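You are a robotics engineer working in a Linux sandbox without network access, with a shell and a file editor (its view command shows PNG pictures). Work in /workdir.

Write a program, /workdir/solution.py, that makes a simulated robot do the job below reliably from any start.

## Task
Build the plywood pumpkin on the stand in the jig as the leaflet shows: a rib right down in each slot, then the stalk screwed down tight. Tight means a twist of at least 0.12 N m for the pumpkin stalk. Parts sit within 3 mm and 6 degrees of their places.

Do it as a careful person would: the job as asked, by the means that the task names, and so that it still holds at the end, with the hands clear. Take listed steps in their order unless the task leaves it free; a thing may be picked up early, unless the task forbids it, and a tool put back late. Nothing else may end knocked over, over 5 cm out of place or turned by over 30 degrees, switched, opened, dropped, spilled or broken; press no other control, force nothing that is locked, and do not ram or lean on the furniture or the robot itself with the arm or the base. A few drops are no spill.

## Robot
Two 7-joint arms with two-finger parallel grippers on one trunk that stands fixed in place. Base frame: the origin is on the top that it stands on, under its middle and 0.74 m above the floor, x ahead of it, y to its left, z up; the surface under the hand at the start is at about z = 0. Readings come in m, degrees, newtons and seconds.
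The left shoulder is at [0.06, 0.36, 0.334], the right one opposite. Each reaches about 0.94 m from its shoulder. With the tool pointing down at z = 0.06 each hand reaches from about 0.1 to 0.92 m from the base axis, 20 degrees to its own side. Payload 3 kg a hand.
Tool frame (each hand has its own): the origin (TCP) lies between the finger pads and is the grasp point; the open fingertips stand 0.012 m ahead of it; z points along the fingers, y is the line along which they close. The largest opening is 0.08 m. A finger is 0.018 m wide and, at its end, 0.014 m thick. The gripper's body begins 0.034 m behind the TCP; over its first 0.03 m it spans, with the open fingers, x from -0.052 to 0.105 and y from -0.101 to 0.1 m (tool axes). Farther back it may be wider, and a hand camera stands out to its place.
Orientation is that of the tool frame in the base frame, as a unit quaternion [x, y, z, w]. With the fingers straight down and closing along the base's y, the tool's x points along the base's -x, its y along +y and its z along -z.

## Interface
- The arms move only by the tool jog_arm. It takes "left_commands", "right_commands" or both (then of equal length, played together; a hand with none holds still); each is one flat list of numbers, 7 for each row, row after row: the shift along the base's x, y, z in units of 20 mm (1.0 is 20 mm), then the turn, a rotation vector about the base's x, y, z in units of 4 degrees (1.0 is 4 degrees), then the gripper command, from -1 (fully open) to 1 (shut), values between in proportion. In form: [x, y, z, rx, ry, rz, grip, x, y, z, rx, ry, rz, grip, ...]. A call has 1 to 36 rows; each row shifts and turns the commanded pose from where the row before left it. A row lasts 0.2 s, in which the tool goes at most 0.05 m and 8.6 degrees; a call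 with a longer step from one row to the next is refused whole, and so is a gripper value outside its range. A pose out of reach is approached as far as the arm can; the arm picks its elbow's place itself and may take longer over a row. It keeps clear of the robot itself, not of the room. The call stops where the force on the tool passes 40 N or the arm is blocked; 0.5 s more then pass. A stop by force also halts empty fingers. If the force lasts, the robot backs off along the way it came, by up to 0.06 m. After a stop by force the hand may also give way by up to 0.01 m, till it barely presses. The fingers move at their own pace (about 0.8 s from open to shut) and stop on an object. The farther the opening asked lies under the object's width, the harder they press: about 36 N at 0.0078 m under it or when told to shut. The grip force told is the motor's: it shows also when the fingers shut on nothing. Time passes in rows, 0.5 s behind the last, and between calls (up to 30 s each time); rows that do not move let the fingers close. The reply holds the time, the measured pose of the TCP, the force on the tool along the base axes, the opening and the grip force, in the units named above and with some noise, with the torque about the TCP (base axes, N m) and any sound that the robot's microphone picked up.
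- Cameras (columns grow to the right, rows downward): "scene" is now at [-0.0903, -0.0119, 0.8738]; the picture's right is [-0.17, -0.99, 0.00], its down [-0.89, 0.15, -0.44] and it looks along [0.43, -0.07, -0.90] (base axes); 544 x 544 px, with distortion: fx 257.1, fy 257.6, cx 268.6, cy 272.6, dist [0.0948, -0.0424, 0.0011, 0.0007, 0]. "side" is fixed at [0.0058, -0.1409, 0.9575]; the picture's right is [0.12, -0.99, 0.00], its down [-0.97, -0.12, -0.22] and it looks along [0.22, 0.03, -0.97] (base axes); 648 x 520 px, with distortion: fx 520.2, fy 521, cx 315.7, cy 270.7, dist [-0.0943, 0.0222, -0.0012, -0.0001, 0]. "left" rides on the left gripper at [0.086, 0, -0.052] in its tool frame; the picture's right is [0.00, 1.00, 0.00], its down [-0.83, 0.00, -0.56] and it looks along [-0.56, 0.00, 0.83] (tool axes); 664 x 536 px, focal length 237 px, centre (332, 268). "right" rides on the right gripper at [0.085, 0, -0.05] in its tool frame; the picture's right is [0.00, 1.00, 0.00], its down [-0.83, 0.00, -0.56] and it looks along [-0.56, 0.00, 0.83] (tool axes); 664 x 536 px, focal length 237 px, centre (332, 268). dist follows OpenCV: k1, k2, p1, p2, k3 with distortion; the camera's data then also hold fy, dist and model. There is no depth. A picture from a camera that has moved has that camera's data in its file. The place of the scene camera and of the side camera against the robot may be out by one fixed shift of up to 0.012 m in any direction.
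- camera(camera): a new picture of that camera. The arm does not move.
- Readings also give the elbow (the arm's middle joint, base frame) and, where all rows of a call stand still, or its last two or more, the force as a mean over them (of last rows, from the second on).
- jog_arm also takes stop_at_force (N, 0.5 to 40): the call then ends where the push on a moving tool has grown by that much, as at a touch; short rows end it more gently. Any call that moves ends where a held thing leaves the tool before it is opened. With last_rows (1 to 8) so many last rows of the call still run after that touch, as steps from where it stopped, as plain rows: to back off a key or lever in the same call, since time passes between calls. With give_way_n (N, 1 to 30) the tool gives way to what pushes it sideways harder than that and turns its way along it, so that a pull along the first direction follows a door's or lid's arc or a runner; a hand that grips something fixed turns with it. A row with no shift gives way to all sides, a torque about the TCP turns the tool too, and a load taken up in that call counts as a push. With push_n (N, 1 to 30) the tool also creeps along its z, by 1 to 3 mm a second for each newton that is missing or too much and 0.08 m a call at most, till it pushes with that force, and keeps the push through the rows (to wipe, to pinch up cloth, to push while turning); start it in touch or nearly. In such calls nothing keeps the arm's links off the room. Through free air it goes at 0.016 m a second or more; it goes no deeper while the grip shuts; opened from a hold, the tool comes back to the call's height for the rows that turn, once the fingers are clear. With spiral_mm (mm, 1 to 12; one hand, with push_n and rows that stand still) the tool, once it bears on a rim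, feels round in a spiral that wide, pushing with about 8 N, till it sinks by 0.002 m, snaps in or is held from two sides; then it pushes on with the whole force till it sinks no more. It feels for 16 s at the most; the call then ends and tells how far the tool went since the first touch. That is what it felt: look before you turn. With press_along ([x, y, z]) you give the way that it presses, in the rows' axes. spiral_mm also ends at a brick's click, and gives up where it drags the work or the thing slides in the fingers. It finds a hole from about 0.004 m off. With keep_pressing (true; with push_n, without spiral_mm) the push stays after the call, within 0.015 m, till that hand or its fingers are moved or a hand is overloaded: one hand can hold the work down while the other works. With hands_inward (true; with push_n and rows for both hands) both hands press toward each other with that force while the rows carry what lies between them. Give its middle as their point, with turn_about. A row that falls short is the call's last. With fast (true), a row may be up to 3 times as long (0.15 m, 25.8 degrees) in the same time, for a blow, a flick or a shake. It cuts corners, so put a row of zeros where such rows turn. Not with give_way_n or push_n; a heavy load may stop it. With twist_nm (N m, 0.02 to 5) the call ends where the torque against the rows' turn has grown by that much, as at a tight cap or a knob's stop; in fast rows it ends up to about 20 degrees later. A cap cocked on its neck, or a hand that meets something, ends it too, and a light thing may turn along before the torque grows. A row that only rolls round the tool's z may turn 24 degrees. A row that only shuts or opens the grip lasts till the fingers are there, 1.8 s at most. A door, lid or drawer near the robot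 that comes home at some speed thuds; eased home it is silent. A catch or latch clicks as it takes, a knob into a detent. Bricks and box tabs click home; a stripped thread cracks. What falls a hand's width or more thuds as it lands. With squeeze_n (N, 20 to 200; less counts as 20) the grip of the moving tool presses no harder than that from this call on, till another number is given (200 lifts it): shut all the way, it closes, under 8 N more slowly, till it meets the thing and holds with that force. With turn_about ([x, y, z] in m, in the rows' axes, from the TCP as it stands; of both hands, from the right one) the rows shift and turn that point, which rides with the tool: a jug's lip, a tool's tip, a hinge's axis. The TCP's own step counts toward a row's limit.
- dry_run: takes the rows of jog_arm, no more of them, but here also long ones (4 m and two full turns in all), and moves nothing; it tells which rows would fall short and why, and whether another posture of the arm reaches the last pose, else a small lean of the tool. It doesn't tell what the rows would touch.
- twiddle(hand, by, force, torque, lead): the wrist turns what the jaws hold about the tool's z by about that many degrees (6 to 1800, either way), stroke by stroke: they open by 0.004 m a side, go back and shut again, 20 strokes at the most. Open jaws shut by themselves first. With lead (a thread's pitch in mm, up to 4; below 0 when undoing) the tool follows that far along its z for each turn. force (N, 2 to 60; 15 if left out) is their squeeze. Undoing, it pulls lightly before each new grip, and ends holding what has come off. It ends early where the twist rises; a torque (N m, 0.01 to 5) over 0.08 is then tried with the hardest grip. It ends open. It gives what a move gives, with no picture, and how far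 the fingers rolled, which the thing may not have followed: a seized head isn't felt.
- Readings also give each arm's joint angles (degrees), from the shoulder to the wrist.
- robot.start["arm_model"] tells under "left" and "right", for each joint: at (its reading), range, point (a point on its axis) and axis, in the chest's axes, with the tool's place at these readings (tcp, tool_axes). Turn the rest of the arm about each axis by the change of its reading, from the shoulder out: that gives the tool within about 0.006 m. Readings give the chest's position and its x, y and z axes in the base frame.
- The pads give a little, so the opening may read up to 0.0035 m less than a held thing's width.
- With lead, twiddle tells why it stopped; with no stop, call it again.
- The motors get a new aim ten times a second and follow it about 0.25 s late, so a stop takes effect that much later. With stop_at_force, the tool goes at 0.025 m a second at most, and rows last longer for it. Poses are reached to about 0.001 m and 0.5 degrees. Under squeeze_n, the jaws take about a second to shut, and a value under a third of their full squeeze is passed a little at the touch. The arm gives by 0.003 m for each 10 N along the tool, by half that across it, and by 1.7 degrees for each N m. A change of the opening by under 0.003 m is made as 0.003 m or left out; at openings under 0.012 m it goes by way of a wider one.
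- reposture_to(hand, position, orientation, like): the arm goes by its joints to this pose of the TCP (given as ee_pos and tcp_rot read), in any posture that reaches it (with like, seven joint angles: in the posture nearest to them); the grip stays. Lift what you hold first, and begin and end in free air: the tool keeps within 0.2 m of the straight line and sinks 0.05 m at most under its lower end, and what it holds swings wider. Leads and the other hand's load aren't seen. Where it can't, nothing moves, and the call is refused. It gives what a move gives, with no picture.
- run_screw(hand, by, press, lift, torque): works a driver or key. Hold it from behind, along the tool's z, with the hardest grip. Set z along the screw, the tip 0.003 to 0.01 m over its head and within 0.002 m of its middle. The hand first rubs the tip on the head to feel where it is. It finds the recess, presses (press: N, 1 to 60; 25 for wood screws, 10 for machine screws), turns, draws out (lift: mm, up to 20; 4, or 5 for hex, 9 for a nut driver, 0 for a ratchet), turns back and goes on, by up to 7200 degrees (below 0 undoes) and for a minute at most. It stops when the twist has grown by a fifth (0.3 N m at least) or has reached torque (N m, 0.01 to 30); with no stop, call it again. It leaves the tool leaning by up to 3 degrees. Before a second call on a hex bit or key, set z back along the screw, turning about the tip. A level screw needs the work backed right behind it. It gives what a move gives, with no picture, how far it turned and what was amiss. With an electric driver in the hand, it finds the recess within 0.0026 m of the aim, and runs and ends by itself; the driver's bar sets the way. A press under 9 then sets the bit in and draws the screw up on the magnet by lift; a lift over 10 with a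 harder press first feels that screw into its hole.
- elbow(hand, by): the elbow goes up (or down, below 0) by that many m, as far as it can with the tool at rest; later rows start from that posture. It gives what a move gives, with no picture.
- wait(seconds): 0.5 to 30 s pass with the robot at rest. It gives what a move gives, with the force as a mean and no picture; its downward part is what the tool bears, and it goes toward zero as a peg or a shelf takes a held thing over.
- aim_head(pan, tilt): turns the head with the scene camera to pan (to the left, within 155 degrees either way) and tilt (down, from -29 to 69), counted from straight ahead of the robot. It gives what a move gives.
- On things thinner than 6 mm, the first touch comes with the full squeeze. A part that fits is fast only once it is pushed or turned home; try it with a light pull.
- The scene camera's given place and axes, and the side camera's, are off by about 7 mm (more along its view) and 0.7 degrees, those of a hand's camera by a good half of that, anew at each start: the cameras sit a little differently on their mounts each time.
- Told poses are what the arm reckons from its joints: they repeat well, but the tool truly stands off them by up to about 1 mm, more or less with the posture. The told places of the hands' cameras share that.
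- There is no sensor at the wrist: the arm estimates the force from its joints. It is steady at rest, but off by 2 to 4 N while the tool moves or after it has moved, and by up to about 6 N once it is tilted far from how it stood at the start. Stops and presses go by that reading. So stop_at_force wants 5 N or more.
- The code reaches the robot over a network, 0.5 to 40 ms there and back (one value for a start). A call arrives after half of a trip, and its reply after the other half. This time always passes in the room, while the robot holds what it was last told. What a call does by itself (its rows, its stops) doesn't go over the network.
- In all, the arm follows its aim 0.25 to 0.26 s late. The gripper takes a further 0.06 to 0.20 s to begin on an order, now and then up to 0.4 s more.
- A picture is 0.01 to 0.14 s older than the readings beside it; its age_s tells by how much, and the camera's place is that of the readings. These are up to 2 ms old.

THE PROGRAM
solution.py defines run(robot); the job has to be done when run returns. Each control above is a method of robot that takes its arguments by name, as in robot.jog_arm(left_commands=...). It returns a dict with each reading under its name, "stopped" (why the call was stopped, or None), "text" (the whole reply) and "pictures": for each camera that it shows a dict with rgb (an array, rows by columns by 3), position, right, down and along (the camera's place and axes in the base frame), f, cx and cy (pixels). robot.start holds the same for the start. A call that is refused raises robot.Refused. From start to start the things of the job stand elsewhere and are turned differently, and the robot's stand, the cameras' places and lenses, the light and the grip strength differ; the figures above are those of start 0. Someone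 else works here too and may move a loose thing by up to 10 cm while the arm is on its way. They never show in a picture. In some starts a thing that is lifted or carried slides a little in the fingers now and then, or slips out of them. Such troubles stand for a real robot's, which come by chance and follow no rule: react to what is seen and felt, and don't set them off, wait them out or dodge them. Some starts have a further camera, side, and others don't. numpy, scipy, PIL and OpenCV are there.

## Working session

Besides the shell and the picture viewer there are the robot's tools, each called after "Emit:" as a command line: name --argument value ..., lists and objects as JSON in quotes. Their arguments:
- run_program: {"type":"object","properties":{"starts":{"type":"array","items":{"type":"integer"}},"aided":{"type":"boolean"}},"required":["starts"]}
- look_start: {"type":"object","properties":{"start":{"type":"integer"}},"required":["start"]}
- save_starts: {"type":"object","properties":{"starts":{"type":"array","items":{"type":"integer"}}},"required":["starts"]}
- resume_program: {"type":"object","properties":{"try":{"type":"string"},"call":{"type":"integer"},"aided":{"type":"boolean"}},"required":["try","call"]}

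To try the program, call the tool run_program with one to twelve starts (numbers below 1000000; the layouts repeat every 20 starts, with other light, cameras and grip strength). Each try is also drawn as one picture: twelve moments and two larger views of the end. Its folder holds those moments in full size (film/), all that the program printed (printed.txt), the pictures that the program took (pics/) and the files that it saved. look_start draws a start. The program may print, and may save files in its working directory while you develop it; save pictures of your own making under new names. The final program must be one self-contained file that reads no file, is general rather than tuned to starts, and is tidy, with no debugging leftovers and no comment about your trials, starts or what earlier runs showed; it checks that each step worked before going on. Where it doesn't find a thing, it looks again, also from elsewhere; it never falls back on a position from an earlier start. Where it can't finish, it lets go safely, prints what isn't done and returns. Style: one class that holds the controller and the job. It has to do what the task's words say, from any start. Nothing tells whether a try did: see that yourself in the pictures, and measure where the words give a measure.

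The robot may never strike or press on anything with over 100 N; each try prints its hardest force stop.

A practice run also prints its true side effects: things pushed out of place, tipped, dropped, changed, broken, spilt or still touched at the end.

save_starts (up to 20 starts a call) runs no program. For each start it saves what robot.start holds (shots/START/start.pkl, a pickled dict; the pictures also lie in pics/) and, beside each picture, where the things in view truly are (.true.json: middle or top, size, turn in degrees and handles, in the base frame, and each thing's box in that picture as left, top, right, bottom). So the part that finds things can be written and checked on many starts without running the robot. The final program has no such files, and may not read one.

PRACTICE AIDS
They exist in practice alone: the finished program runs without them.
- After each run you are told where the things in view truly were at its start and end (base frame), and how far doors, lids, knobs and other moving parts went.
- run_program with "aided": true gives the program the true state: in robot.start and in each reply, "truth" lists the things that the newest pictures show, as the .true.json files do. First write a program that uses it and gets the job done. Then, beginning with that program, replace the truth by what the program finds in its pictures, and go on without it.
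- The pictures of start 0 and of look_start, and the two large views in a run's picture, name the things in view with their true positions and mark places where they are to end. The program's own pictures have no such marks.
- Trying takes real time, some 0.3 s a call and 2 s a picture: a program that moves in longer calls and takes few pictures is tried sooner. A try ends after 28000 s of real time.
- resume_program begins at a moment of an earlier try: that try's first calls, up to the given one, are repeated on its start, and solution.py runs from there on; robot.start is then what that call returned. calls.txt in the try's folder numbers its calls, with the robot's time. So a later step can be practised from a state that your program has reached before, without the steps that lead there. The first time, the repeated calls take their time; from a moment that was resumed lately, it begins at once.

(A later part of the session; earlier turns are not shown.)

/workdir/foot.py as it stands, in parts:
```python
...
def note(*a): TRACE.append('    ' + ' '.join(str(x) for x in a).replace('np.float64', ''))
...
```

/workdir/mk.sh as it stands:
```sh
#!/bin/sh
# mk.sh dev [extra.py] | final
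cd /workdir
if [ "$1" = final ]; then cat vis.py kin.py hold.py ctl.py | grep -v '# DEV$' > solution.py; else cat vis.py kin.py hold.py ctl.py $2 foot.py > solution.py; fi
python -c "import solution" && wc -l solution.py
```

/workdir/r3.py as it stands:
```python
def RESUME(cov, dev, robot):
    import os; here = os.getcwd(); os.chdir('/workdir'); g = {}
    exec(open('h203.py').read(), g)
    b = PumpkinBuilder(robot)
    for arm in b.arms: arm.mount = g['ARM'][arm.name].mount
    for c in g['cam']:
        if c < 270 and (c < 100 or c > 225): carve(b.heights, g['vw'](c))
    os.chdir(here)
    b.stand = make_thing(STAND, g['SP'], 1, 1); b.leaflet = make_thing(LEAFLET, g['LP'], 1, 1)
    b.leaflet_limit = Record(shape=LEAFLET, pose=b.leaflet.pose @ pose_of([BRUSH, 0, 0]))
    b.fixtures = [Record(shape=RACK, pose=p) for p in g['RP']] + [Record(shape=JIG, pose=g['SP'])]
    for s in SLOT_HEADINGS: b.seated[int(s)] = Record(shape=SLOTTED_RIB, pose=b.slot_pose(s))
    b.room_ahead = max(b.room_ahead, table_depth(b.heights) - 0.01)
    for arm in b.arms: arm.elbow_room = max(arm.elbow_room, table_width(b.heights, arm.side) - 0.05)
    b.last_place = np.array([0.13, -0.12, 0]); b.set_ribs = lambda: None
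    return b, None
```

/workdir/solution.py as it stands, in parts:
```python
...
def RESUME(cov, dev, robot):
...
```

Emit:
resume_program --try "051_start203" --call 269

```text
start 203: the program ran to its end; ended at 689 s after 201 calls; force stops 0; side effects: none; picture: runs/052_start203/film.png
truly, at the start (base frame, m): pumpkin rib middle [0.3, 0.051, 0.067], turned 90.0 degrees; pumpkin rib middle [0.365, 0.051, 0.067], turned 90.0 degrees; pumpkin rib middle [0.43, 0.051, 0.067], turned 90.0 degrees; pumpkin rib middle [0.3, -0.321, 0.067], turned -90.0 degrees; pumpkin rib middle [0.365, -0.321, 0.067], turned -90.0 degrees; pumpkin rib middle [0.43, -0.321, 0.067], turned -90.0 degrees; pumpkin stalk middle [0.126, -0.123, 0.021], turned 130.0 degrees; pumpkin leaflet middle [0.59, -0.116, 0.133], turned -85.0 degrees; bow-tie wedge middle [0.395, 0.2, 0.007], turned -20.0 degrees; slotted oak stand middle [0.365, -0.135, 0.064], turned -90.0 degrees; bow-tie wedge middle [0.325, 0.2, 0.007], turned -120.0 degrees; grooved frame rail middle [0.36, 0.27, 0.011], turned 0.0 degrees
truly, at the end (base frame, m): pumpkin rib middle [0.322, -0.109, 0.067], turned 149.0 degrees; pumpkin rib middle [0.366, -0.084, 0.067], turned 89.0 degrees; pumpkin rib middle [0.409, -0.111, 0.067], turned 29.0 degrees; pumpkin rib middle [0.321, -0.159, 0.067], turned -151.0 degrees; pumpkin rib middle [0.364, -0.185, 0.067], turned -91.0 degrees; pumpkin rib middle [0.408, -0.161, 0.067], turned -32.0 degrees; pumpkin stalk middle [0.365, -0.135, 0.139], turned 55.0 degrees
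Done: all ribs are down in their slots; the stalk is tight (0.26 N m).
-0.3952 STALK pecks 0
```

```bash
cd /workdir; ls runs | tail -3; grep '^    ' runs/052_start203/trace.txt | cut -c1-170 | head -60
```

```text
051_start213
051_start219
052_start203
    stalk at [111.8 -49.7  41.6] [-180.    -0.1   -8.7] 0.88
    plan left 40.2 hold [0.  0.  1.4] [  0. -35.  20.] 0.062 lean 35 [33.9, 23.3, 35.4, 135.2, 17.1, 50.3, -143.6]
    stalk near ('[112.6 -49.7  41.5] [180.    0.  -27.3]', 0.84)
    held stalk [-1.2  0.1 -1.3] [-1.5 35.2 -2.5] 0.66
    via [1, 1] [  28.   -2.   44.  137.   30.   71. -145.] [ 59.  -6.   0. 146.  -1.  89.  -1.]
    put down [195.2 140.9  24.9] [156.  -84.7 143.9] lean 50 35.1
    via [None] [   0.  -73.   39.  171.   38.   80. -129.] [ 110.  -48.  -55.  169.  -48.   55. -186.]
    via [1, 1] [   0.  -73.   39.  171.   38.   80. -129.] [ 110.  -48.  -55.  169.  -48.   55. -186.]
    stalk at [197.5 139.5  24.2] [156.1  69.  -86.1] 0.88
    via [1, 1] [ 23.  32.  64. 114. -39.  71. -13.] [ 43.  20.  40. 116. -25.  64. -23.]
    via [1, 1] [ -3. -15.   2.  65.   1. 130.  -1.] [ 61.  17.  20. 116. -18.  62. -28.]
    plan right 27.1 hold [ 0.  0. 25.] [  0. -79.   0.] 0.036 lean 8 [28.4, 41.0, 50.0, 120.4, -50.6, 50.0, -187.4]
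    stalk near ('[196.4 140.3  25.8] [151.8  67.7 -90.8]', 0.89)
    STALK SLID
    put down [198.1  90.   19.4] [ -0.1 -50.8  -0. ] lean 50 20.7
    stalk at [205.7  91.2  -0.3] [0.  0.  6.1] 0.92
    plan left 1.1 hold [ 0.  0. 28.] [180.   0.  30.] 0.044 lean 0 [-13.8, -35.7, 96.1, 165.2, 75.4, 37.0, -24.4]
    stalk near ('[205.4  91.2  -0. ] [-0.   0.1 13.2]', 0.89)
    held stalk [-0.1 -0.4 27.7] [179.6   0.4  15.1] 0.85
    held stalk [ 0.2 -0.4 27.5] [179.7   0.4  17.3] 0.83
    stand [ 1.5  0.8 -0. ] [-0.  -0.1  0.3] 0.87 211
    foot [ -1.   -1.  150.3]
    held stalk [ 0.1 -0.4 27.7] [179.8   0.8  17. ] 0.83
    stand [-0.1  0.   0.1] [-0. -0. -0.] 0.84 174
    foot [  0.3   0.5 136.8]
    held stalk [ 0.1 -0.5 28. ] [-179.9    1.3   16.6] 0.87
    stand [0.  0.1 0. ] [-0. -0.  0.] 0.9 147
    foot [ -0.4   0.  130.8]
    held stalk [ 0.1 -0.5 28.1] [-179.8    1.5   16.5] 0.85
    stand [-0.1 -0.1  0.1] [-0.  -0.  -0.1] 0.88 149
    foot [ -0.3   0.2 130.5]
    ON [ -0.2  -0.4 123.9]
    turned [ -0.1  -0.3 123.2]
    turned [  0.3  -0.  123.1]
    held stalk [ 0.5 -0.5 28. ] [-179.8    1.9   16. ] 0.77
    turned, seen [  0.7   0.  123.3]
    twiddle None [ -0.1  -1.1 124.1] [0.23, -0.33, -0.03]
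    twiddle None [ -1.1  -0.9 122.7] [0.07, -0.28, 0.01]
    twiddle the twist at the wrist rose to the torque asked for [ -1.5   0.1 122.3] [0.21, -0.41, 0.04]
    twist 0.08
    twist 0.14
    twist 0.14
    twist 0.21
    twist 0.26
    twist 0.16
    twist 0.24
    twist 0.25
    twist 0.39
    stand [-0.6 -0.6 -0.2] [ 0.  0. -1.] 0.85 441
    check 30 [ 0.5 -0.  -0.1] 0.92 306
    check 90 [ 0.9 -0.1 -0.1] 0.93 298
    check 150 [ 0.6 -0.5  0. ] 0.91 286
    check 210 [ 0.6 -0.2 -0. ] 0.93 295
    check 270 [ 0.4 -0.1 -0.1] 0.93 303
    check 330 [ 0.4 -0.2 -0.1] 0.92 296
```

View /workdir/runs/052_start203/film.png

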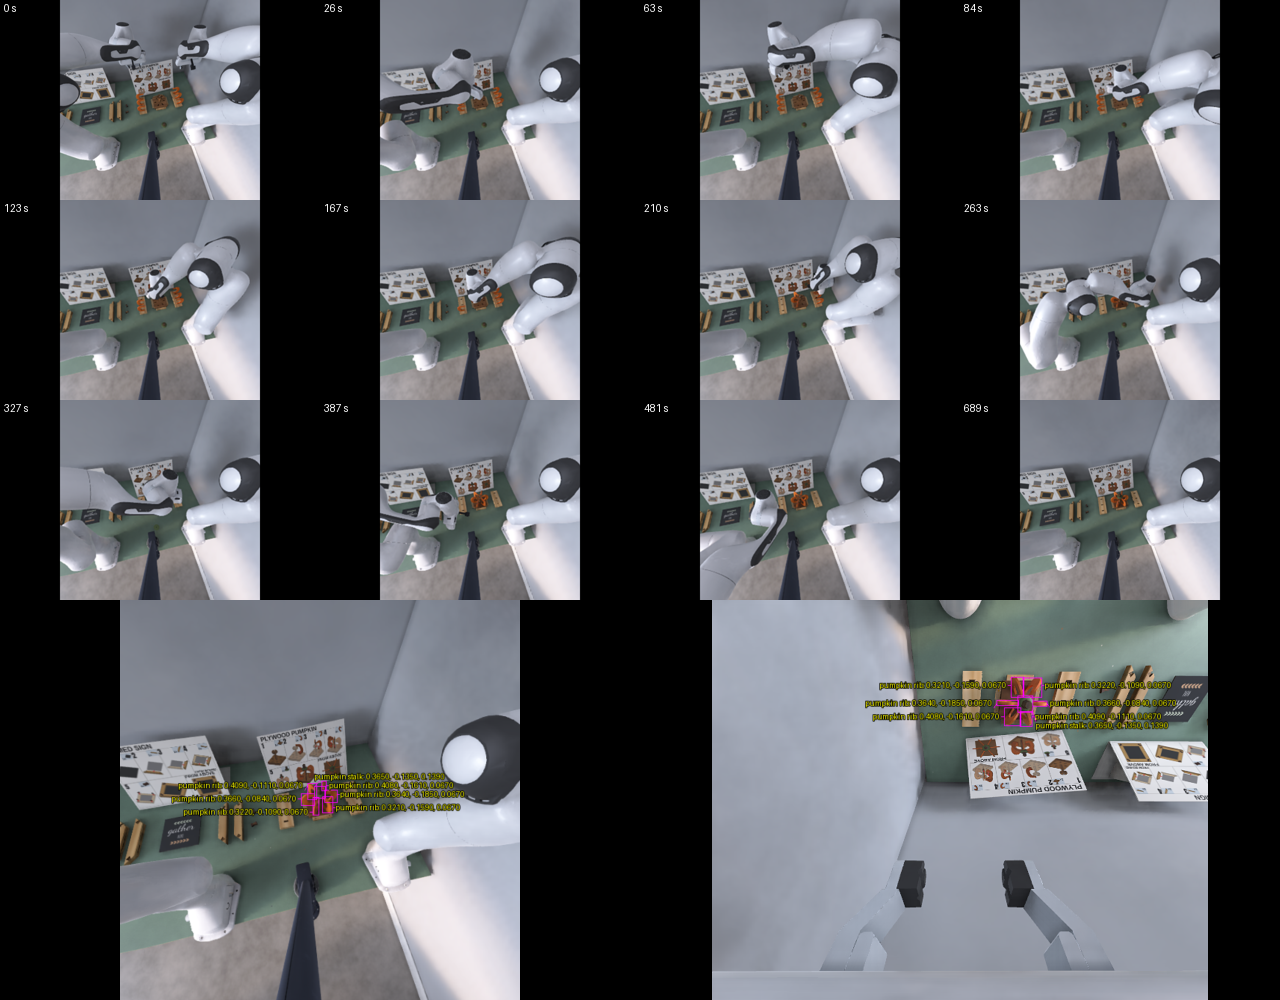

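```bash
cd /workdir && ./mk.sh final && awk 'length>120' solution.py | wc -l && python unused.py; grep -c "note(\|DEV\|spy\|RESUME" solution.py; mkdir -p keep/053 && cp vis.py kin.py hold.py ctl.py foot.py solution.py keep/053/; diff keep/051/solution.py solution.py
```

```text
2170 solution.py
0
const _
const _
method __init__
fn run
0
180a181
> STALK_HEIGHT = 41.7 * MM
185c186
<          prism([circle(11.55, 6, -3.5)], 38.3, 41.7, ['top'])]
---
>          prism([circle(11.55, 6, -3.5)], 38.3, STALK_HEIGHT / MM, ['top'])]
743,745c744,748
<     peg = Record(shape=STALK[1:], pose=stalk.pose)
<     stalk.disc = colour_share(views, stalk, DISC_POINTS, 'olive', [peg, *others])
<     stalk.peg = colour_share(views, stalk, PEG_POINTS, 'wood', [Record(shape=STALK[:1], pose=stalk.pose), *others])
---
>     disc, peg = (Record(shape=shape, pose=stalk.pose) for shape in (STALK[:1], STALK[1:]))
>     shows_disc = colour_share(views, stalk, DISC_POINTS, 'olive', [peg, *others]) > 0.4
>     shows_peg = colour_share(views, stalk, PEG_POINTS, 'wood', [disc, *others]) > 0.55
>     upturned = (stalk.pose[2, 2] < -0.9 and stalk.match > 0.65  # its disc then hides its peg
>                 and colour_share(views, stalk, ring(9, 0, 16), 'olive', others) > 0.5)
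747c750
<     return stalk if stalk.match > 0.45 and stalk.disc > 0.4 and stalk.peg > 0.55 and not sunk else None
---
>     return stalk if stalk.match > 0.45 and shows_disc and (shows_peg or upturned) and not sunk else None
762a766,770
> def standing_out(image):
>     """How much each place of a map stands out from its surroundings, at the size of the stalk's disc."""
>     return cv2.GaussianBlur(image, (0, 0), 7) - cv2.GaussianBlur(image, (0, 0), 20)
> 
> 
771,772c779
<     merit = ((cv2.GaussianBlur(olive, (0, 0), 7) - cv2.GaussianBlur(olive, (0, 0), 20))
<              * ramp(cv2.GaussianBlur(wood, (0, 0), 7), 0, 0.12))
---
>     merit = standing_out(olive) * ramp(cv2.GaussianBlur(wood, (0, 0), 7), 0, 0.12)
775a783,791
> def find_upturned_stalk(views, middle, half, others):
>     """The stalk standing on its head on the table. None if the views do not show that."""
>     grid = table_grid(middle, half, STALK_HEIGHT)
>     merit = standing_out(colour_at(views, [view.olive for view in views], grid))
>     places = [pose_of(grid[index], turn([1, 0, 0], 180)) for index in peaks(merit, 3, 25)]
>     guess = climb(stalk_score(views), places, [0, 0, 0], [5, 5, 0], 0, rounds=6, count=24, keep=3)[0]
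>     return fit_stalk(views, guess, others, [4, 4, 0.5], 0.3)
> 
> 
777,778c793,796
<     """The stalk, standing or lying, on the table or on top of something. None if the views do not show it."""
<     score, stalks = stalk_score(views), [None]
---
>     """The stalk, any way up, on the table or on top of something. None if the views do not show it."""
>     score, stalks = stalk_score(views), [find_upturned_stalk(views, middle, half, others)]
>     if match_of(stalks[0]) >= 0.7:
>         return stalks[0]
968c986,988
<                              [(25, 0, MEDIUM), (25, 5, MEDIUM), (34, 5, MEDIUM), (1.4, 8, WIDEST)])])
---
>                              [(25, 0, MEDIUM), (25, 5, MEDIUM), (34, 5, MEDIUM), (1.4, 8, WIDEST)])]
>                + [stalk_hold(yaw, lean, 1.4, 0, WIDEST) for yaw, lean
>                   in product(range(0, 360, 20), (145, -145, 162, -162))])
1988c2008
<         standing = before[2, 2] > 0.99
---
>         standing = abs(before[2, 2]) > 0.99
```

Emit:
run_program --starts '[210,211,212,214,215,216,217,218,220,221,222,223]'

```text
start 210: the program ran to its end; ended at 678 s after 429 calls; force stops 0; side effects: none; picture: runs/053_start210/film.png
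truly, at the start (base frame, m): pumpkin rib middle [0.3, 0.051, 0.067], turned 90.0 degrees; pumpkin rib middle [0.365, 0.051, 0.067], turned 90.0 degrees; pumpkin rib middle [0.43, 0.051, 0.067], turned 90.0 degrees; pumpkin rib middle [0.3, -0.321, 0.067], turned -90.0 degrees; pumpkin rib middle [0.365, -0.321, 0.067], turned -90.0 degrees; pumpkin rib middle [0.43, -0.321, 0.067], turned -90.0 degrees; pumpkin stalk middle [0.239, -0.207, 0.021], turned 163.0 degrees; pumpkin leaflet middle [0.598, -0.212, 0.133], turned -97.0 degrees; bow-tie wedge middle [0.395, 0.2, 0.007], turned -20.0 degrees; slotted oak stand middle [0.365, -0.135, 0.064], turned -90.0 degrees; bow-tie wedge middle [0.325, 0.2, 0.007], turned -120.0 degrees; grooved frame rail middle [0.36, 0.27, 0.011], turned 0.0 degrees; grooved frame rail middle [0.36, 0.34, 0.011], turned 0.0 degrees
truly, at the end (base frame, m): pumpkin rib middle [0.322, -0.109, 0.067], turned 149.0 degrees; pumpkin rib middle [0.366, -0.085, 0.067], turned 89.0 degrees; pumpkin rib middle [0.409, -0.111, 0.067], turned 29.0 degrees; pumpkin rib middle [0.321, -0.159, 0.067], turned -151.0 degrees; pumpkin rib middle [0.364, -0.185, 0.067], turned -91.0 degrees; pumpkin rib middle [0.408, -0.161, 0.067], turned -31.0 degrees; pumpkin stalk middle [0.365, -0.135, 0.139], turned -142.0 degrees
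Done: all ribs are down in their slots; the stalk is tight (0.38 N m).

start 211: the program ran to its end; ended at 504 s after 319 calls; force stops 0; side effects: none; picture: runs/053_start211/film.png
truly, at the start (base frame, m): pumpkin rib middle [0.3, 0.051, 0.067], turned 90.0 degrees; pumpkin rib middle [0.365, 0.051, 0.067], turned 90.0 degrees; pumpkin rib middle [0.43, 0.051, 0.067], turned 90.0 degrees; pumpkin rib middle [0.3, -0.321, 0.067], turned -90.0 degrees; pumpkin rib middle [0.365, -0.321, 0.067], turned -90.0 degrees; pumpkin rib middle [0.43, -0.321, 0.067], turned -90.0 degrees; pumpkin stalk middle [0.141, -0.166, 0.021], turned 18.0 degrees; pumpkin leaflet middle [0.587, -0.071, 0.133], turned -85.0 degrees; bow-tie wedge middle [0.395, 0.2, 0.007], turned -20.0 degrees; slotted oak stand middle [0.365, -0.135, 0.064], turned -90.0 degrees; bow-tie wedge middle [0.325, 0.2, 0.007], turned -120.0 degrees; grooved frame rail middle [0.36, 0.27, 0.011], turned 0.0 degrees
truly, at the end (base frame, m): pumpkin rib middle [0.322, -0.109, 0.067], turned 149.0 degrees; pumpkin rib middle [0.366, -0.085, 0.067], turned 89.0 degrees; pumpkin rib middle [0.409, -0.111, 0.067], turned 29.0 degrees; pumpkin rib middle [0.321, -0.159, 0.067], turned -151.0 degrees; pumpkin rib middle [0.364, -0.185, 0.067], turned -91.0 degrees; pumpkin rib middle [0.408, -0.161, 0.067], turned -31.0 degrees; pumpkin stalk middle [0.365, -0.135, 0.139], turned -157.0 degrees
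Done: all ribs are down in their slots; the stalk is tight (0.55 N m).

start 212: the program ran to its end; ended at 535 s after 336 calls; force stops 0; side effects: none; picture: runs/053_start212/film.png
truly, at the start (base frame, m): pumpkin rib middle [0.3, 0.051, 0.067], turned 90.0 degrees; pumpkin rib middle [0.365, 0.051, 0.067], turned 90.0 degrees; pumpkin rib middle [0.43, 0.051, 0.067], turned 90.0 degrees; pumpkin rib middle [0.3, -0.321, 0.067], turned -90.0 degrees; pumpkin rib middle [0.365, -0.321, 0.067], turned -90.0 degrees; pumpkin rib middle [0.43, -0.321, 0.067], turned -90.0 degrees; pumpkin stalk middle [0.181, -0.117, 0.021], turned 103.0 degrees; pumpkin leaflet middle [0.594, -0.03, 0.133], turned -87.0 degrees; bow-tie wedge middle [0.395, 0.2, 0.007], turned -20.0 degrees; slotted oak stand middle [0.365, -0.135, 0.064], turned -90.0 degrees; bow-tie wedge middle [0.325, 0.2, 0.007], turned -120.0 degrees; grooved frame rail middle [0.36, 0.27, 0.011], turned 0.0 degrees
truly, at the end (base frame, m): pumpkin rib middle [0.322, -0.109, 0.067], turned 149.0 degrees; pumpkin rib middle [0.366, -0.085, 0.067], turned 89.0 degrees; pumpkin rib middle [0.409, -0.111, 0.067], turned 29.0 degrees; pumpkin rib middle [0.321, -0.159, 0.067], turned -151.0 degrees; pumpkin rib middle [0.364, -0.185, 0.067], turned -91.0 degrees; pumpkin rib middle [0.408, -0.161, 0.067], turned -31.0 degrees; pumpkin stalk middle [0.365, -0.135, 0.139], turned -34.0 degrees
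Done: all ribs are down in their slots; the stalk is tight (0.52 N m).

start 214: the program ran to its end; ended at 514 s after 333 calls; force stops 0; side effects: none; picture: runs/053_start214/film.png
truly, at the start (base frame, m): pumpkin rib middle [0.3, 0.051, 0.067], turned 90.0 degrees; pumpkin rib middle [0.365, 0.051, 0.067], turned 90.0 degrees; pumpkin rib middle [0.43, 0.051, 0.067], turned 90.0 degrees; pumpkin rib middle [0.3, -0.321, 0.067], turned -90.0 degrees; pumpkin rib middle [0.365, -0.321, 0.067], turned -90.0 degrees; pumpkin rib middle [0.43, -0.321, 0.067], turned -90.0 degrees; pumpkin stalk middle [0.229, -0.311, 0.021], turned 127.0 degrees; pumpkin leaflet middle [0.583, -0.149, 0.133], turned -97.0 degrees; bow-tie wedge middle [0.395, 0.2, 0.007], turned -20.0 degrees; slotted oak stand middle [0.365, -0.135, 0.064], turned -90.0 degrees; bow-tie wedge middle [0.325, 0.2, 0.007], turned -120.0 degrees; grooved frame rail middle [0.36, 0.27, 0.011], turned 0.0 degrees
truly, at the end (base frame, m): pumpkin rib middle [0.322, -0.109, 0.067], turned 149.0 degrees; pumpkin rib middle [0.366, -0.085, 0.067], turned 89.0 degrees; pumpkin rib middle [0.409, -0.111, 0.067], turned 29.0 degrees; pumpkin rib middle [0.364, -0.185, 0.067], turned -91.0 degrees; pumpkin rib middle [0.408, -0.161, 0.067], turned -31.0 degrees; pumpkin rib middle [0.321, -0.159, 0.067], turned -151.0 degrees; pumpkin stalk middle [0.365, -0.135, 0.139], turned -96.0 degrees
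Done: all ribs are down in their slots; the stalk is tight (0.46 N m).

start 215: the program ran to its end; ended at 517 s after 319 calls; force stops 0; side effects: none; picture: runs/053_start215/film.png
truly, at the start (base frame, m): pumpkin rib middle [0.3, 0.051, 0.067], turned 90.0 degrees; pumpkin rib middle [0.365, 0.051, 0.067], turned 90.0 degrees; pumpkin rib middle [0.43, 0.051, 0.067], turned 90.0 degrees; pumpkin rib middle [0.3, -0.321, 0.067], turned -90.0 degrees; pumpkin rib middle [0.365, -0.321, 0.067], turned -90.0 degrees; pumpkin rib middle [0.43, -0.321, 0.067], turned -90.0 degrees; pumpkin stalk middle [0.142, -0.16, 0.021], turned -35.0 degrees; pumpkin leaflet middle [0.595, -0.029, 0.133], turned -95.0 degrees; bow-tie wedge middle [0.395, 0.2, 0.007], turned -20.0 degrees; slotted oak stand middle [0.365, -0.135, 0.064], turned -90.0 degrees; bow-tie wedge middle [0.325, 0.2, 0.007], turned -120.0 degrees
truly, at the end (base frame, m): pumpkin rib middle [0.322, -0.109, 0.067], turned 150.0 degrees; pumpkin rib middle [0.365, -0.084, 0.067], turned 90.0 degrees; pumpkin rib middle [0.409, -0.11, 0.067], turned 30.0 degrees; pumpkin rib middle [0.321, -0.159, 0.067], turned -151.0 degrees; pumpkin rib middle [0.364, -0.185, 0.067], turned -90.0 degrees; pumpkin rib middle [0.408, -0.16, 0.067], turned -30.0 degrees; pumpkin stalk middle [0.365, -0.135, 0.139], turned 145.0 degrees
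Done: all ribs are down in their slots; the stalk is tight (0.27 N m).

start 216: the program ran to its end; ended at 502 s after 317 calls; force stops 0; side effects: none; picture: runs/053_start216/film.png
truly, at the start (base frame, m): pumpkin rib middle [0.3, 0.051, 0.067], turned 90.0 degrees; pumpkin rib middle [0.365, 0.051, 0.067], turned 90.0 degrees; pumpkin rib middle [0.43, 0.051, 0.067], turned 90.0 degrees; pumpkin rib middle [0.3, -0.321, 0.067], turned -90.0 degrees; pumpkin rib middle [0.365, -0.321, 0.067], turned -90.0 degrees; pumpkin rib middle [0.43, -0.321, 0.067], turned -90.0 degrees; pumpkin stalk middle [0.229, -0.231, 0.021], turned -105.0 degrees; pumpkin leaflet middle [0.584, -0.225, 0.133], turned -100.0 degrees; slotted oak stand middle [0.365, -0.135, 0.064], turned -90.0 degrees
truly, at the end (base frame, m): pumpkin rib middle [0.322, -0.109, 0.067], turned 149.0 degrees; pumpkin rib middle [0.366, -0.085, 0.067], turned 90.0 degrees; pumpkin rib middle [0.409, -0.111, 0.067], turned 29.0 degrees; pumpkin rib middle [0.321, -0.159, 0.067], turned -151.0 degrees; pumpkin rib middle [0.364, -0.185, 0.067], turned -91.0 degrees; pumpkin rib middle [0.408, -0.161, 0.067], turned -31.0 degrees; pumpkin stalk middle [0.365, -0.135, 0.139], turned -56.0 degrees
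Done: all ribs are down in their slots; the stalk is tight (0.47 N m).

start 217: the program ran to its end; ended at 523 s after 337 calls; force stops 0; side effects: none; picture: runs/053_start217/film.png
truly, at the start (base frame, m): pumpkin rib middle [0.3, 0.051, 0.067], turned 90.0 degrees; pumpkin rib middle [0.365, 0.051, 0.067], turned 90.0 degrees; pumpkin rib middle [0.43, 0.051, 0.067], turned 90.0 degrees; pumpkin rib middle [0.3, -0.321, 0.067], turned -90.0 degrees; pumpkin rib middle [0.365, -0.321, 0.067], turned -90.0 degrees; pumpkin rib middle [0.43, -0.321, 0.067], turned -90.0 degrees; pumpkin stalk middle [0.15, -0.217, 0.021], turned 124.0 degrees; pumpkin leaflet middle [0.596, -0.058, 0.133], turned -88.0 degrees; bow-tie wedge middle [0.395, 0.2, 0.007], turned -20.0 degrees; slotted oak stand middle [0.365, -0.135, 0.064], turned -90.0 degrees; bow-tie wedge middle [0.325, 0.2, 0.007], turned -120.0 degrees; grooved frame rail middle [0.36, 0.27, 0.011], turned 0.0 degrees; grooved frame rail middle [0.36, 0.34, 0.011], turned 0.0 degrees
truly, at the end (base frame, m): pumpkin rib middle [0.322, -0.109, 0.067], turned 149.0 degrees; pumpkin rib middle [0.366, -0.084, 0.067], turned 89.0 degrees; pumpkin rib middle [0.409, -0.111, 0.067], turned 29.0 degrees; pumpkin rib middle [0.321, -0.159, 0.067], turned -151.0 degrees; pumpkin rib middle [0.364, -0.185, 0.067], turned -91.0 degrees; pumpkin rib middle [0.408, -0.161, 0.067], turned -30.0 degrees; pumpkin stalk middle [0.365, -0.135, 0.139], turned 174.0 degrees
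Done: all ribs are down in their slots; the stalk is tight (0.39 N m).

start 218: the program ran to its end; ended at 516 s after 322 calls; force stops 0; side effects: none; picture: runs/053_start218/film.png
truly, at the start (base frame, m): pumpkin rib middle [0.3, 0.051, 0.067], turned 90.0 degrees; pumpkin rib middle [0.365, 0.051, 0.067], turned 90.0 degrees; pumpkin rib middle [0.43, 0.051, 0.067], turned 90.0 degrees; pumpkin rib middle [0.3, -0.321, 0.067], turned -90.0 degrees; pumpkin rib middle [0.365, -0.321, 0.067], turned -90.0 degrees; pumpkin rib middle [0.43, -0.321, 0.067], turned -90.0 degrees; pumpkin stalk middle [0.181, -0.259, 0.021], turned 111.0 degrees; pumpkin leaflet middle [0.572, -0.111, 0.133], turned -94.0 degrees; slotted oak stand middle [0.365, -0.135, 0.064], turned -90.0 degrees; bow-tie wedge middle [0.395, 0.2, 0.007], turned -20.0 degrees; bow-tie wedge middle [0.325, 0.2, 0.007], turned -120.0 degrees; grooved frame rail middle [0.36, 0.27, 0.011], turned 0.0 degrees
truly, at the end (base frame, m): pumpkin rib middle [0.322, -0.109, 0.067], turned 149.0 degrees; pumpkin rib middle [0.366, -0.085, 0.067], turned 89.0 degrees; pumpkin rib middle [0.409, -0.111, 0.067], turned 29.0 degrees; pumpkin rib middle [0.364, -0.185, 0.067], turned -91.0 degrees; pumpkin rib middle [0.408, -0.161, 0.067], turned -31.0 degrees; pumpkin rib middle [0.321, -0.159, 0.067], turned -151.0 degrees; pumpkin stalk middle [0.365, -0.135, 0.139], turned -164.0 degrees
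Done: all ribs are down in their slots; the stalk is tight (0.24 N m).

start 220: the program ran to its end; ended at 524 s after 333 calls; force stops 0; side effects: none; picture: runs/053_start220/film.png
truly, at the start (base frame, m): pumpkin rib middle [0.3, 0.051, 0.067], turned 90.0 degrees; pumpkin rib middle [0.365, 0.051, 0.067], turned 90.0 degrees; pumpkin rib middle [0.43, 0.051, 0.067], turned 90.0 degrees; pumpkin rib middle [0.3, -0.321, 0.067], turned -90.0 degrees; pumpkin rib middle [0.365, -0.321, 0.067], turned -90.0 degrees; pumpkin rib middle [0.43, -0.321, 0.067], turned -90.0 degrees; pumpkin stalk middle [0.17, -0.247, 0.021], turned -78.0 degrees; pumpkin leaflet middle [0.59, -0.081, 0.133], turned -85.0 degrees; slotted oak stand middle [0.365, -0.135, 0.064], turned -90.0 degrees; bow-tie wedge middle [0.395, 0.2, 0.007], turned -20.0 degrees; bow-tie wedge middle [0.325, 0.2, 0.007], turned -120.0 degrees; grooved frame rail middle [0.36, 0.27, 0.011], turned 0.0 degrees; grooved frame rail middle [0.36, 0.34, 0.011], turned 0.0 degrees
truly, at the end (base frame, m): pumpkin rib middle [0.322, -0.109, 0.067], turned 149.0 degrees; pumpkin rib middle [0.366, -0.085, 0.067], turned 90.0 degrees; pumpkin rib middle [0.409, -0.111, 0.067], turned 29.0 degrees; pumpkin rib middle [0.321, -0.159, 0.067], turned -151.0 degrees; pumpkin rib middle [0.364, -0.185, 0.067], turned -90.0 degrees; pumpkin rib middle [0.408, -0.161, 0.067], turned -31.0 degrees; pumpkin stalk middle [0.365, -0.135, 0.139], turned 0.0 degrees
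Done: all ribs are down in their slots; the stalk is tight (0.44 N m).

start 221: the program ran to its end; ended at 538 s after 335 calls; force stops 0; side effects: none; picture: runs/053_start221/film.png
truly, at the start (base frame, m): pumpkin rib middle [0.3, 0.051, 0.067], turned 90.0 degrees; pumpkin rib middle [0.365, 0.051, 0.067], turned 90.0 degrees; pumpkin rib middle [0.43, 0.051, 0.067], turned 90.0 degrees; pumpkin rib middle [0.3, -0.321, 0.067], turned -90.0 degrees; pumpkin rib middle [0.365, -0.321, 0.067], turned -90.0 degrees; pumpkin rib middle [0.43, -0.321, 0.067], turned -90.0 degrees; pumpkin stalk middle [0.187, -0.118, 0.021], turned -105.0 degrees; pumpkin leaflet middle [0.615, -0.135, 0.133], turned -90.0 degrees; bow-tie wedge middle [0.395, 0.2, 0.007], turned -20.0 degrees; slotted oak stand middle [0.365, -0.135, 0.064], turned -90.0 degrees; grooved frame rail middle [0.36, 0.27, 0.011], turned 0.0 degrees; bow-tie wedge middle [0.325, 0.2, 0.007], turned -120.0 degrees; grooved frame rail middle [0.36, 0.34, 0.011], turned 0.0 degrees
truly, at the end (base frame, m): pumpkin rib middle [0.322, -0.109, 0.067], turned 149.0 degrees; pumpkin rib middle [0.366, -0.085, 0.067], turned 90.0 degrees; pumpkin rib middle [0.409, -0.111, 0.067], turned 29.0 degrees; pumpkin rib middle [0.321, -0.159, 0.067], turned -151.0 degrees; pumpkin rib middle [0.364, -0.185, 0.067], turned -91.0 degrees; pumpkin rib middle [0.408, -0.161, 0.067], turned -31.0 degrees; pumpkin stalk middle [0.365, -0.135, 0.139], turned 71.0 degrees
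Done: all ribs are down in their slots; the stalk is tight (0.45 N m).

start 222: the program ran to its end; ended at 543 s after 354 calls; force stops 0; side effects: none; picture: runs/053_start222/film.png
truly, at the start (base frame, m): pumpkin rib middle [0.3, 0.051, 0.067], turned 90.0 degrees; pumpkin rib middle [0.365, 0.051, 0.067], turned 90.0 degrees; pumpkin rib middle [0.43, 0.051, 0.067], turned 90.0 degrees; pumpkin rib middle [0.3, -0.321, 0.067], turned -90.0 degrees; pumpkin rib middle [0.365, -0.321, 0.067], turned -90.0 degrees; pumpkin rib middle [0.43, -0.321, 0.067], turned -90.0 degrees; pumpkin stalk middle [0.176, -0.257, 0.021], turned -142.0 degrees; pumpkin leaflet middle [0.589, -0.212, 0.133], turned -86.0 degrees; slotted oak stand middle [0.365, -0.135, 0.064], turned -90.0 degrees; bow-tie wedge middle [0.395, 0.2, 0.007], turned -20.0 degrees; bow-tie wedge middle [0.325, 0.2, 0.007], turned -120.0 degrees
truly, at the end (base frame, m): pumpkin rib middle [0.322, -0.109, 0.067], turned 149.0 degrees; pumpkin rib middle [0.366, -0.085, 0.067], turned 89.0 degrees; pumpkin rib middle [0.409, -0.111, 0.067], turned 29.0 degrees; pumpkin rib middle [0.321, -0.159, 0.067], turned -151.0 degrees; pumpkin rib middle [0.364, -0.185, 0.067], turned -91.0 degrees; pumpkin rib middle [0.408, -0.161, 0.067], turned -31.0 degrees; pumpkin stalk middle [0.365, -0.135, 0.139], turned 116.0 degrees
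Done: all ribs are down in their slots; the stalk is tight (0.47 N m).

start 223: the program ran to its end; ended at 584 s after 380 calls; force stops 0; side effects: none; picture: runs/053_start223/film.png
truly, at the start (base frame, m): pumpkin rib middle [0.3, 0.051, 0.067], turned 90.0 degrees; pumpkin rib middle [0.365, 0.051, 0.067], turned 90.0 degrees; pumpkin rib middle [0.43, 0.051, 0.067], turned 90.0 degrees; pumpkin rib middle [0.3, -0.321, 0.067], turned -90.0 degrees; pumpkin rib middle [0.365, -0.321, 0.067], turned -90.0 degrees; pumpkin rib middle [0.43, -0.321, 0.067], turned -90.0 degrees; pumpkin stalk middle [0.126, -0.123, 0.021], turned 130.0 degrees; pumpkin leaflet middle [0.59, -0.116, 0.133], turned -85.0 degrees; bow-tie wedge middle [0.395, 0.2, 0.007], turned -20.0 degrees; slotted oak stand middle [0.365, -0.135, 0.064], turned -90.0 degrees; bow-tie wedge middle [0.325, 0.2, 0.007], turned -120.0 degrees; grooved frame rail middle [0.36, 0.27, 0.011], turned 0.0 degrees
truly, at the end (base frame, m): pumpkin rib middle [0.322, -0.109, 0.067], turned 149.0 degrees; pumpkin rib middle [0.366, -0.085, 0.067], turned 89.0 degrees; pumpkin rib middle [0.409, -0.111, 0.067], turned 29.0 degrees; pumpkin rib middle [0.321, -0.159, 0.067], turned -150.0 degrees; pumpkin rib middle [0.364, -0.185, 0.067], turned -91.0 degrees; pumpkin rib middle [0.408, -0.161, 0.067], turned -31.0 degrees; pumpkin stalk middle [0.365, -0.135, 0.139], turned -24.0 degrees
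Done: all ribs are down in their slots; the stalk is tight (0.19 N m).
```

```bash
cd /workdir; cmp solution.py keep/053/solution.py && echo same
```

```text
same
```

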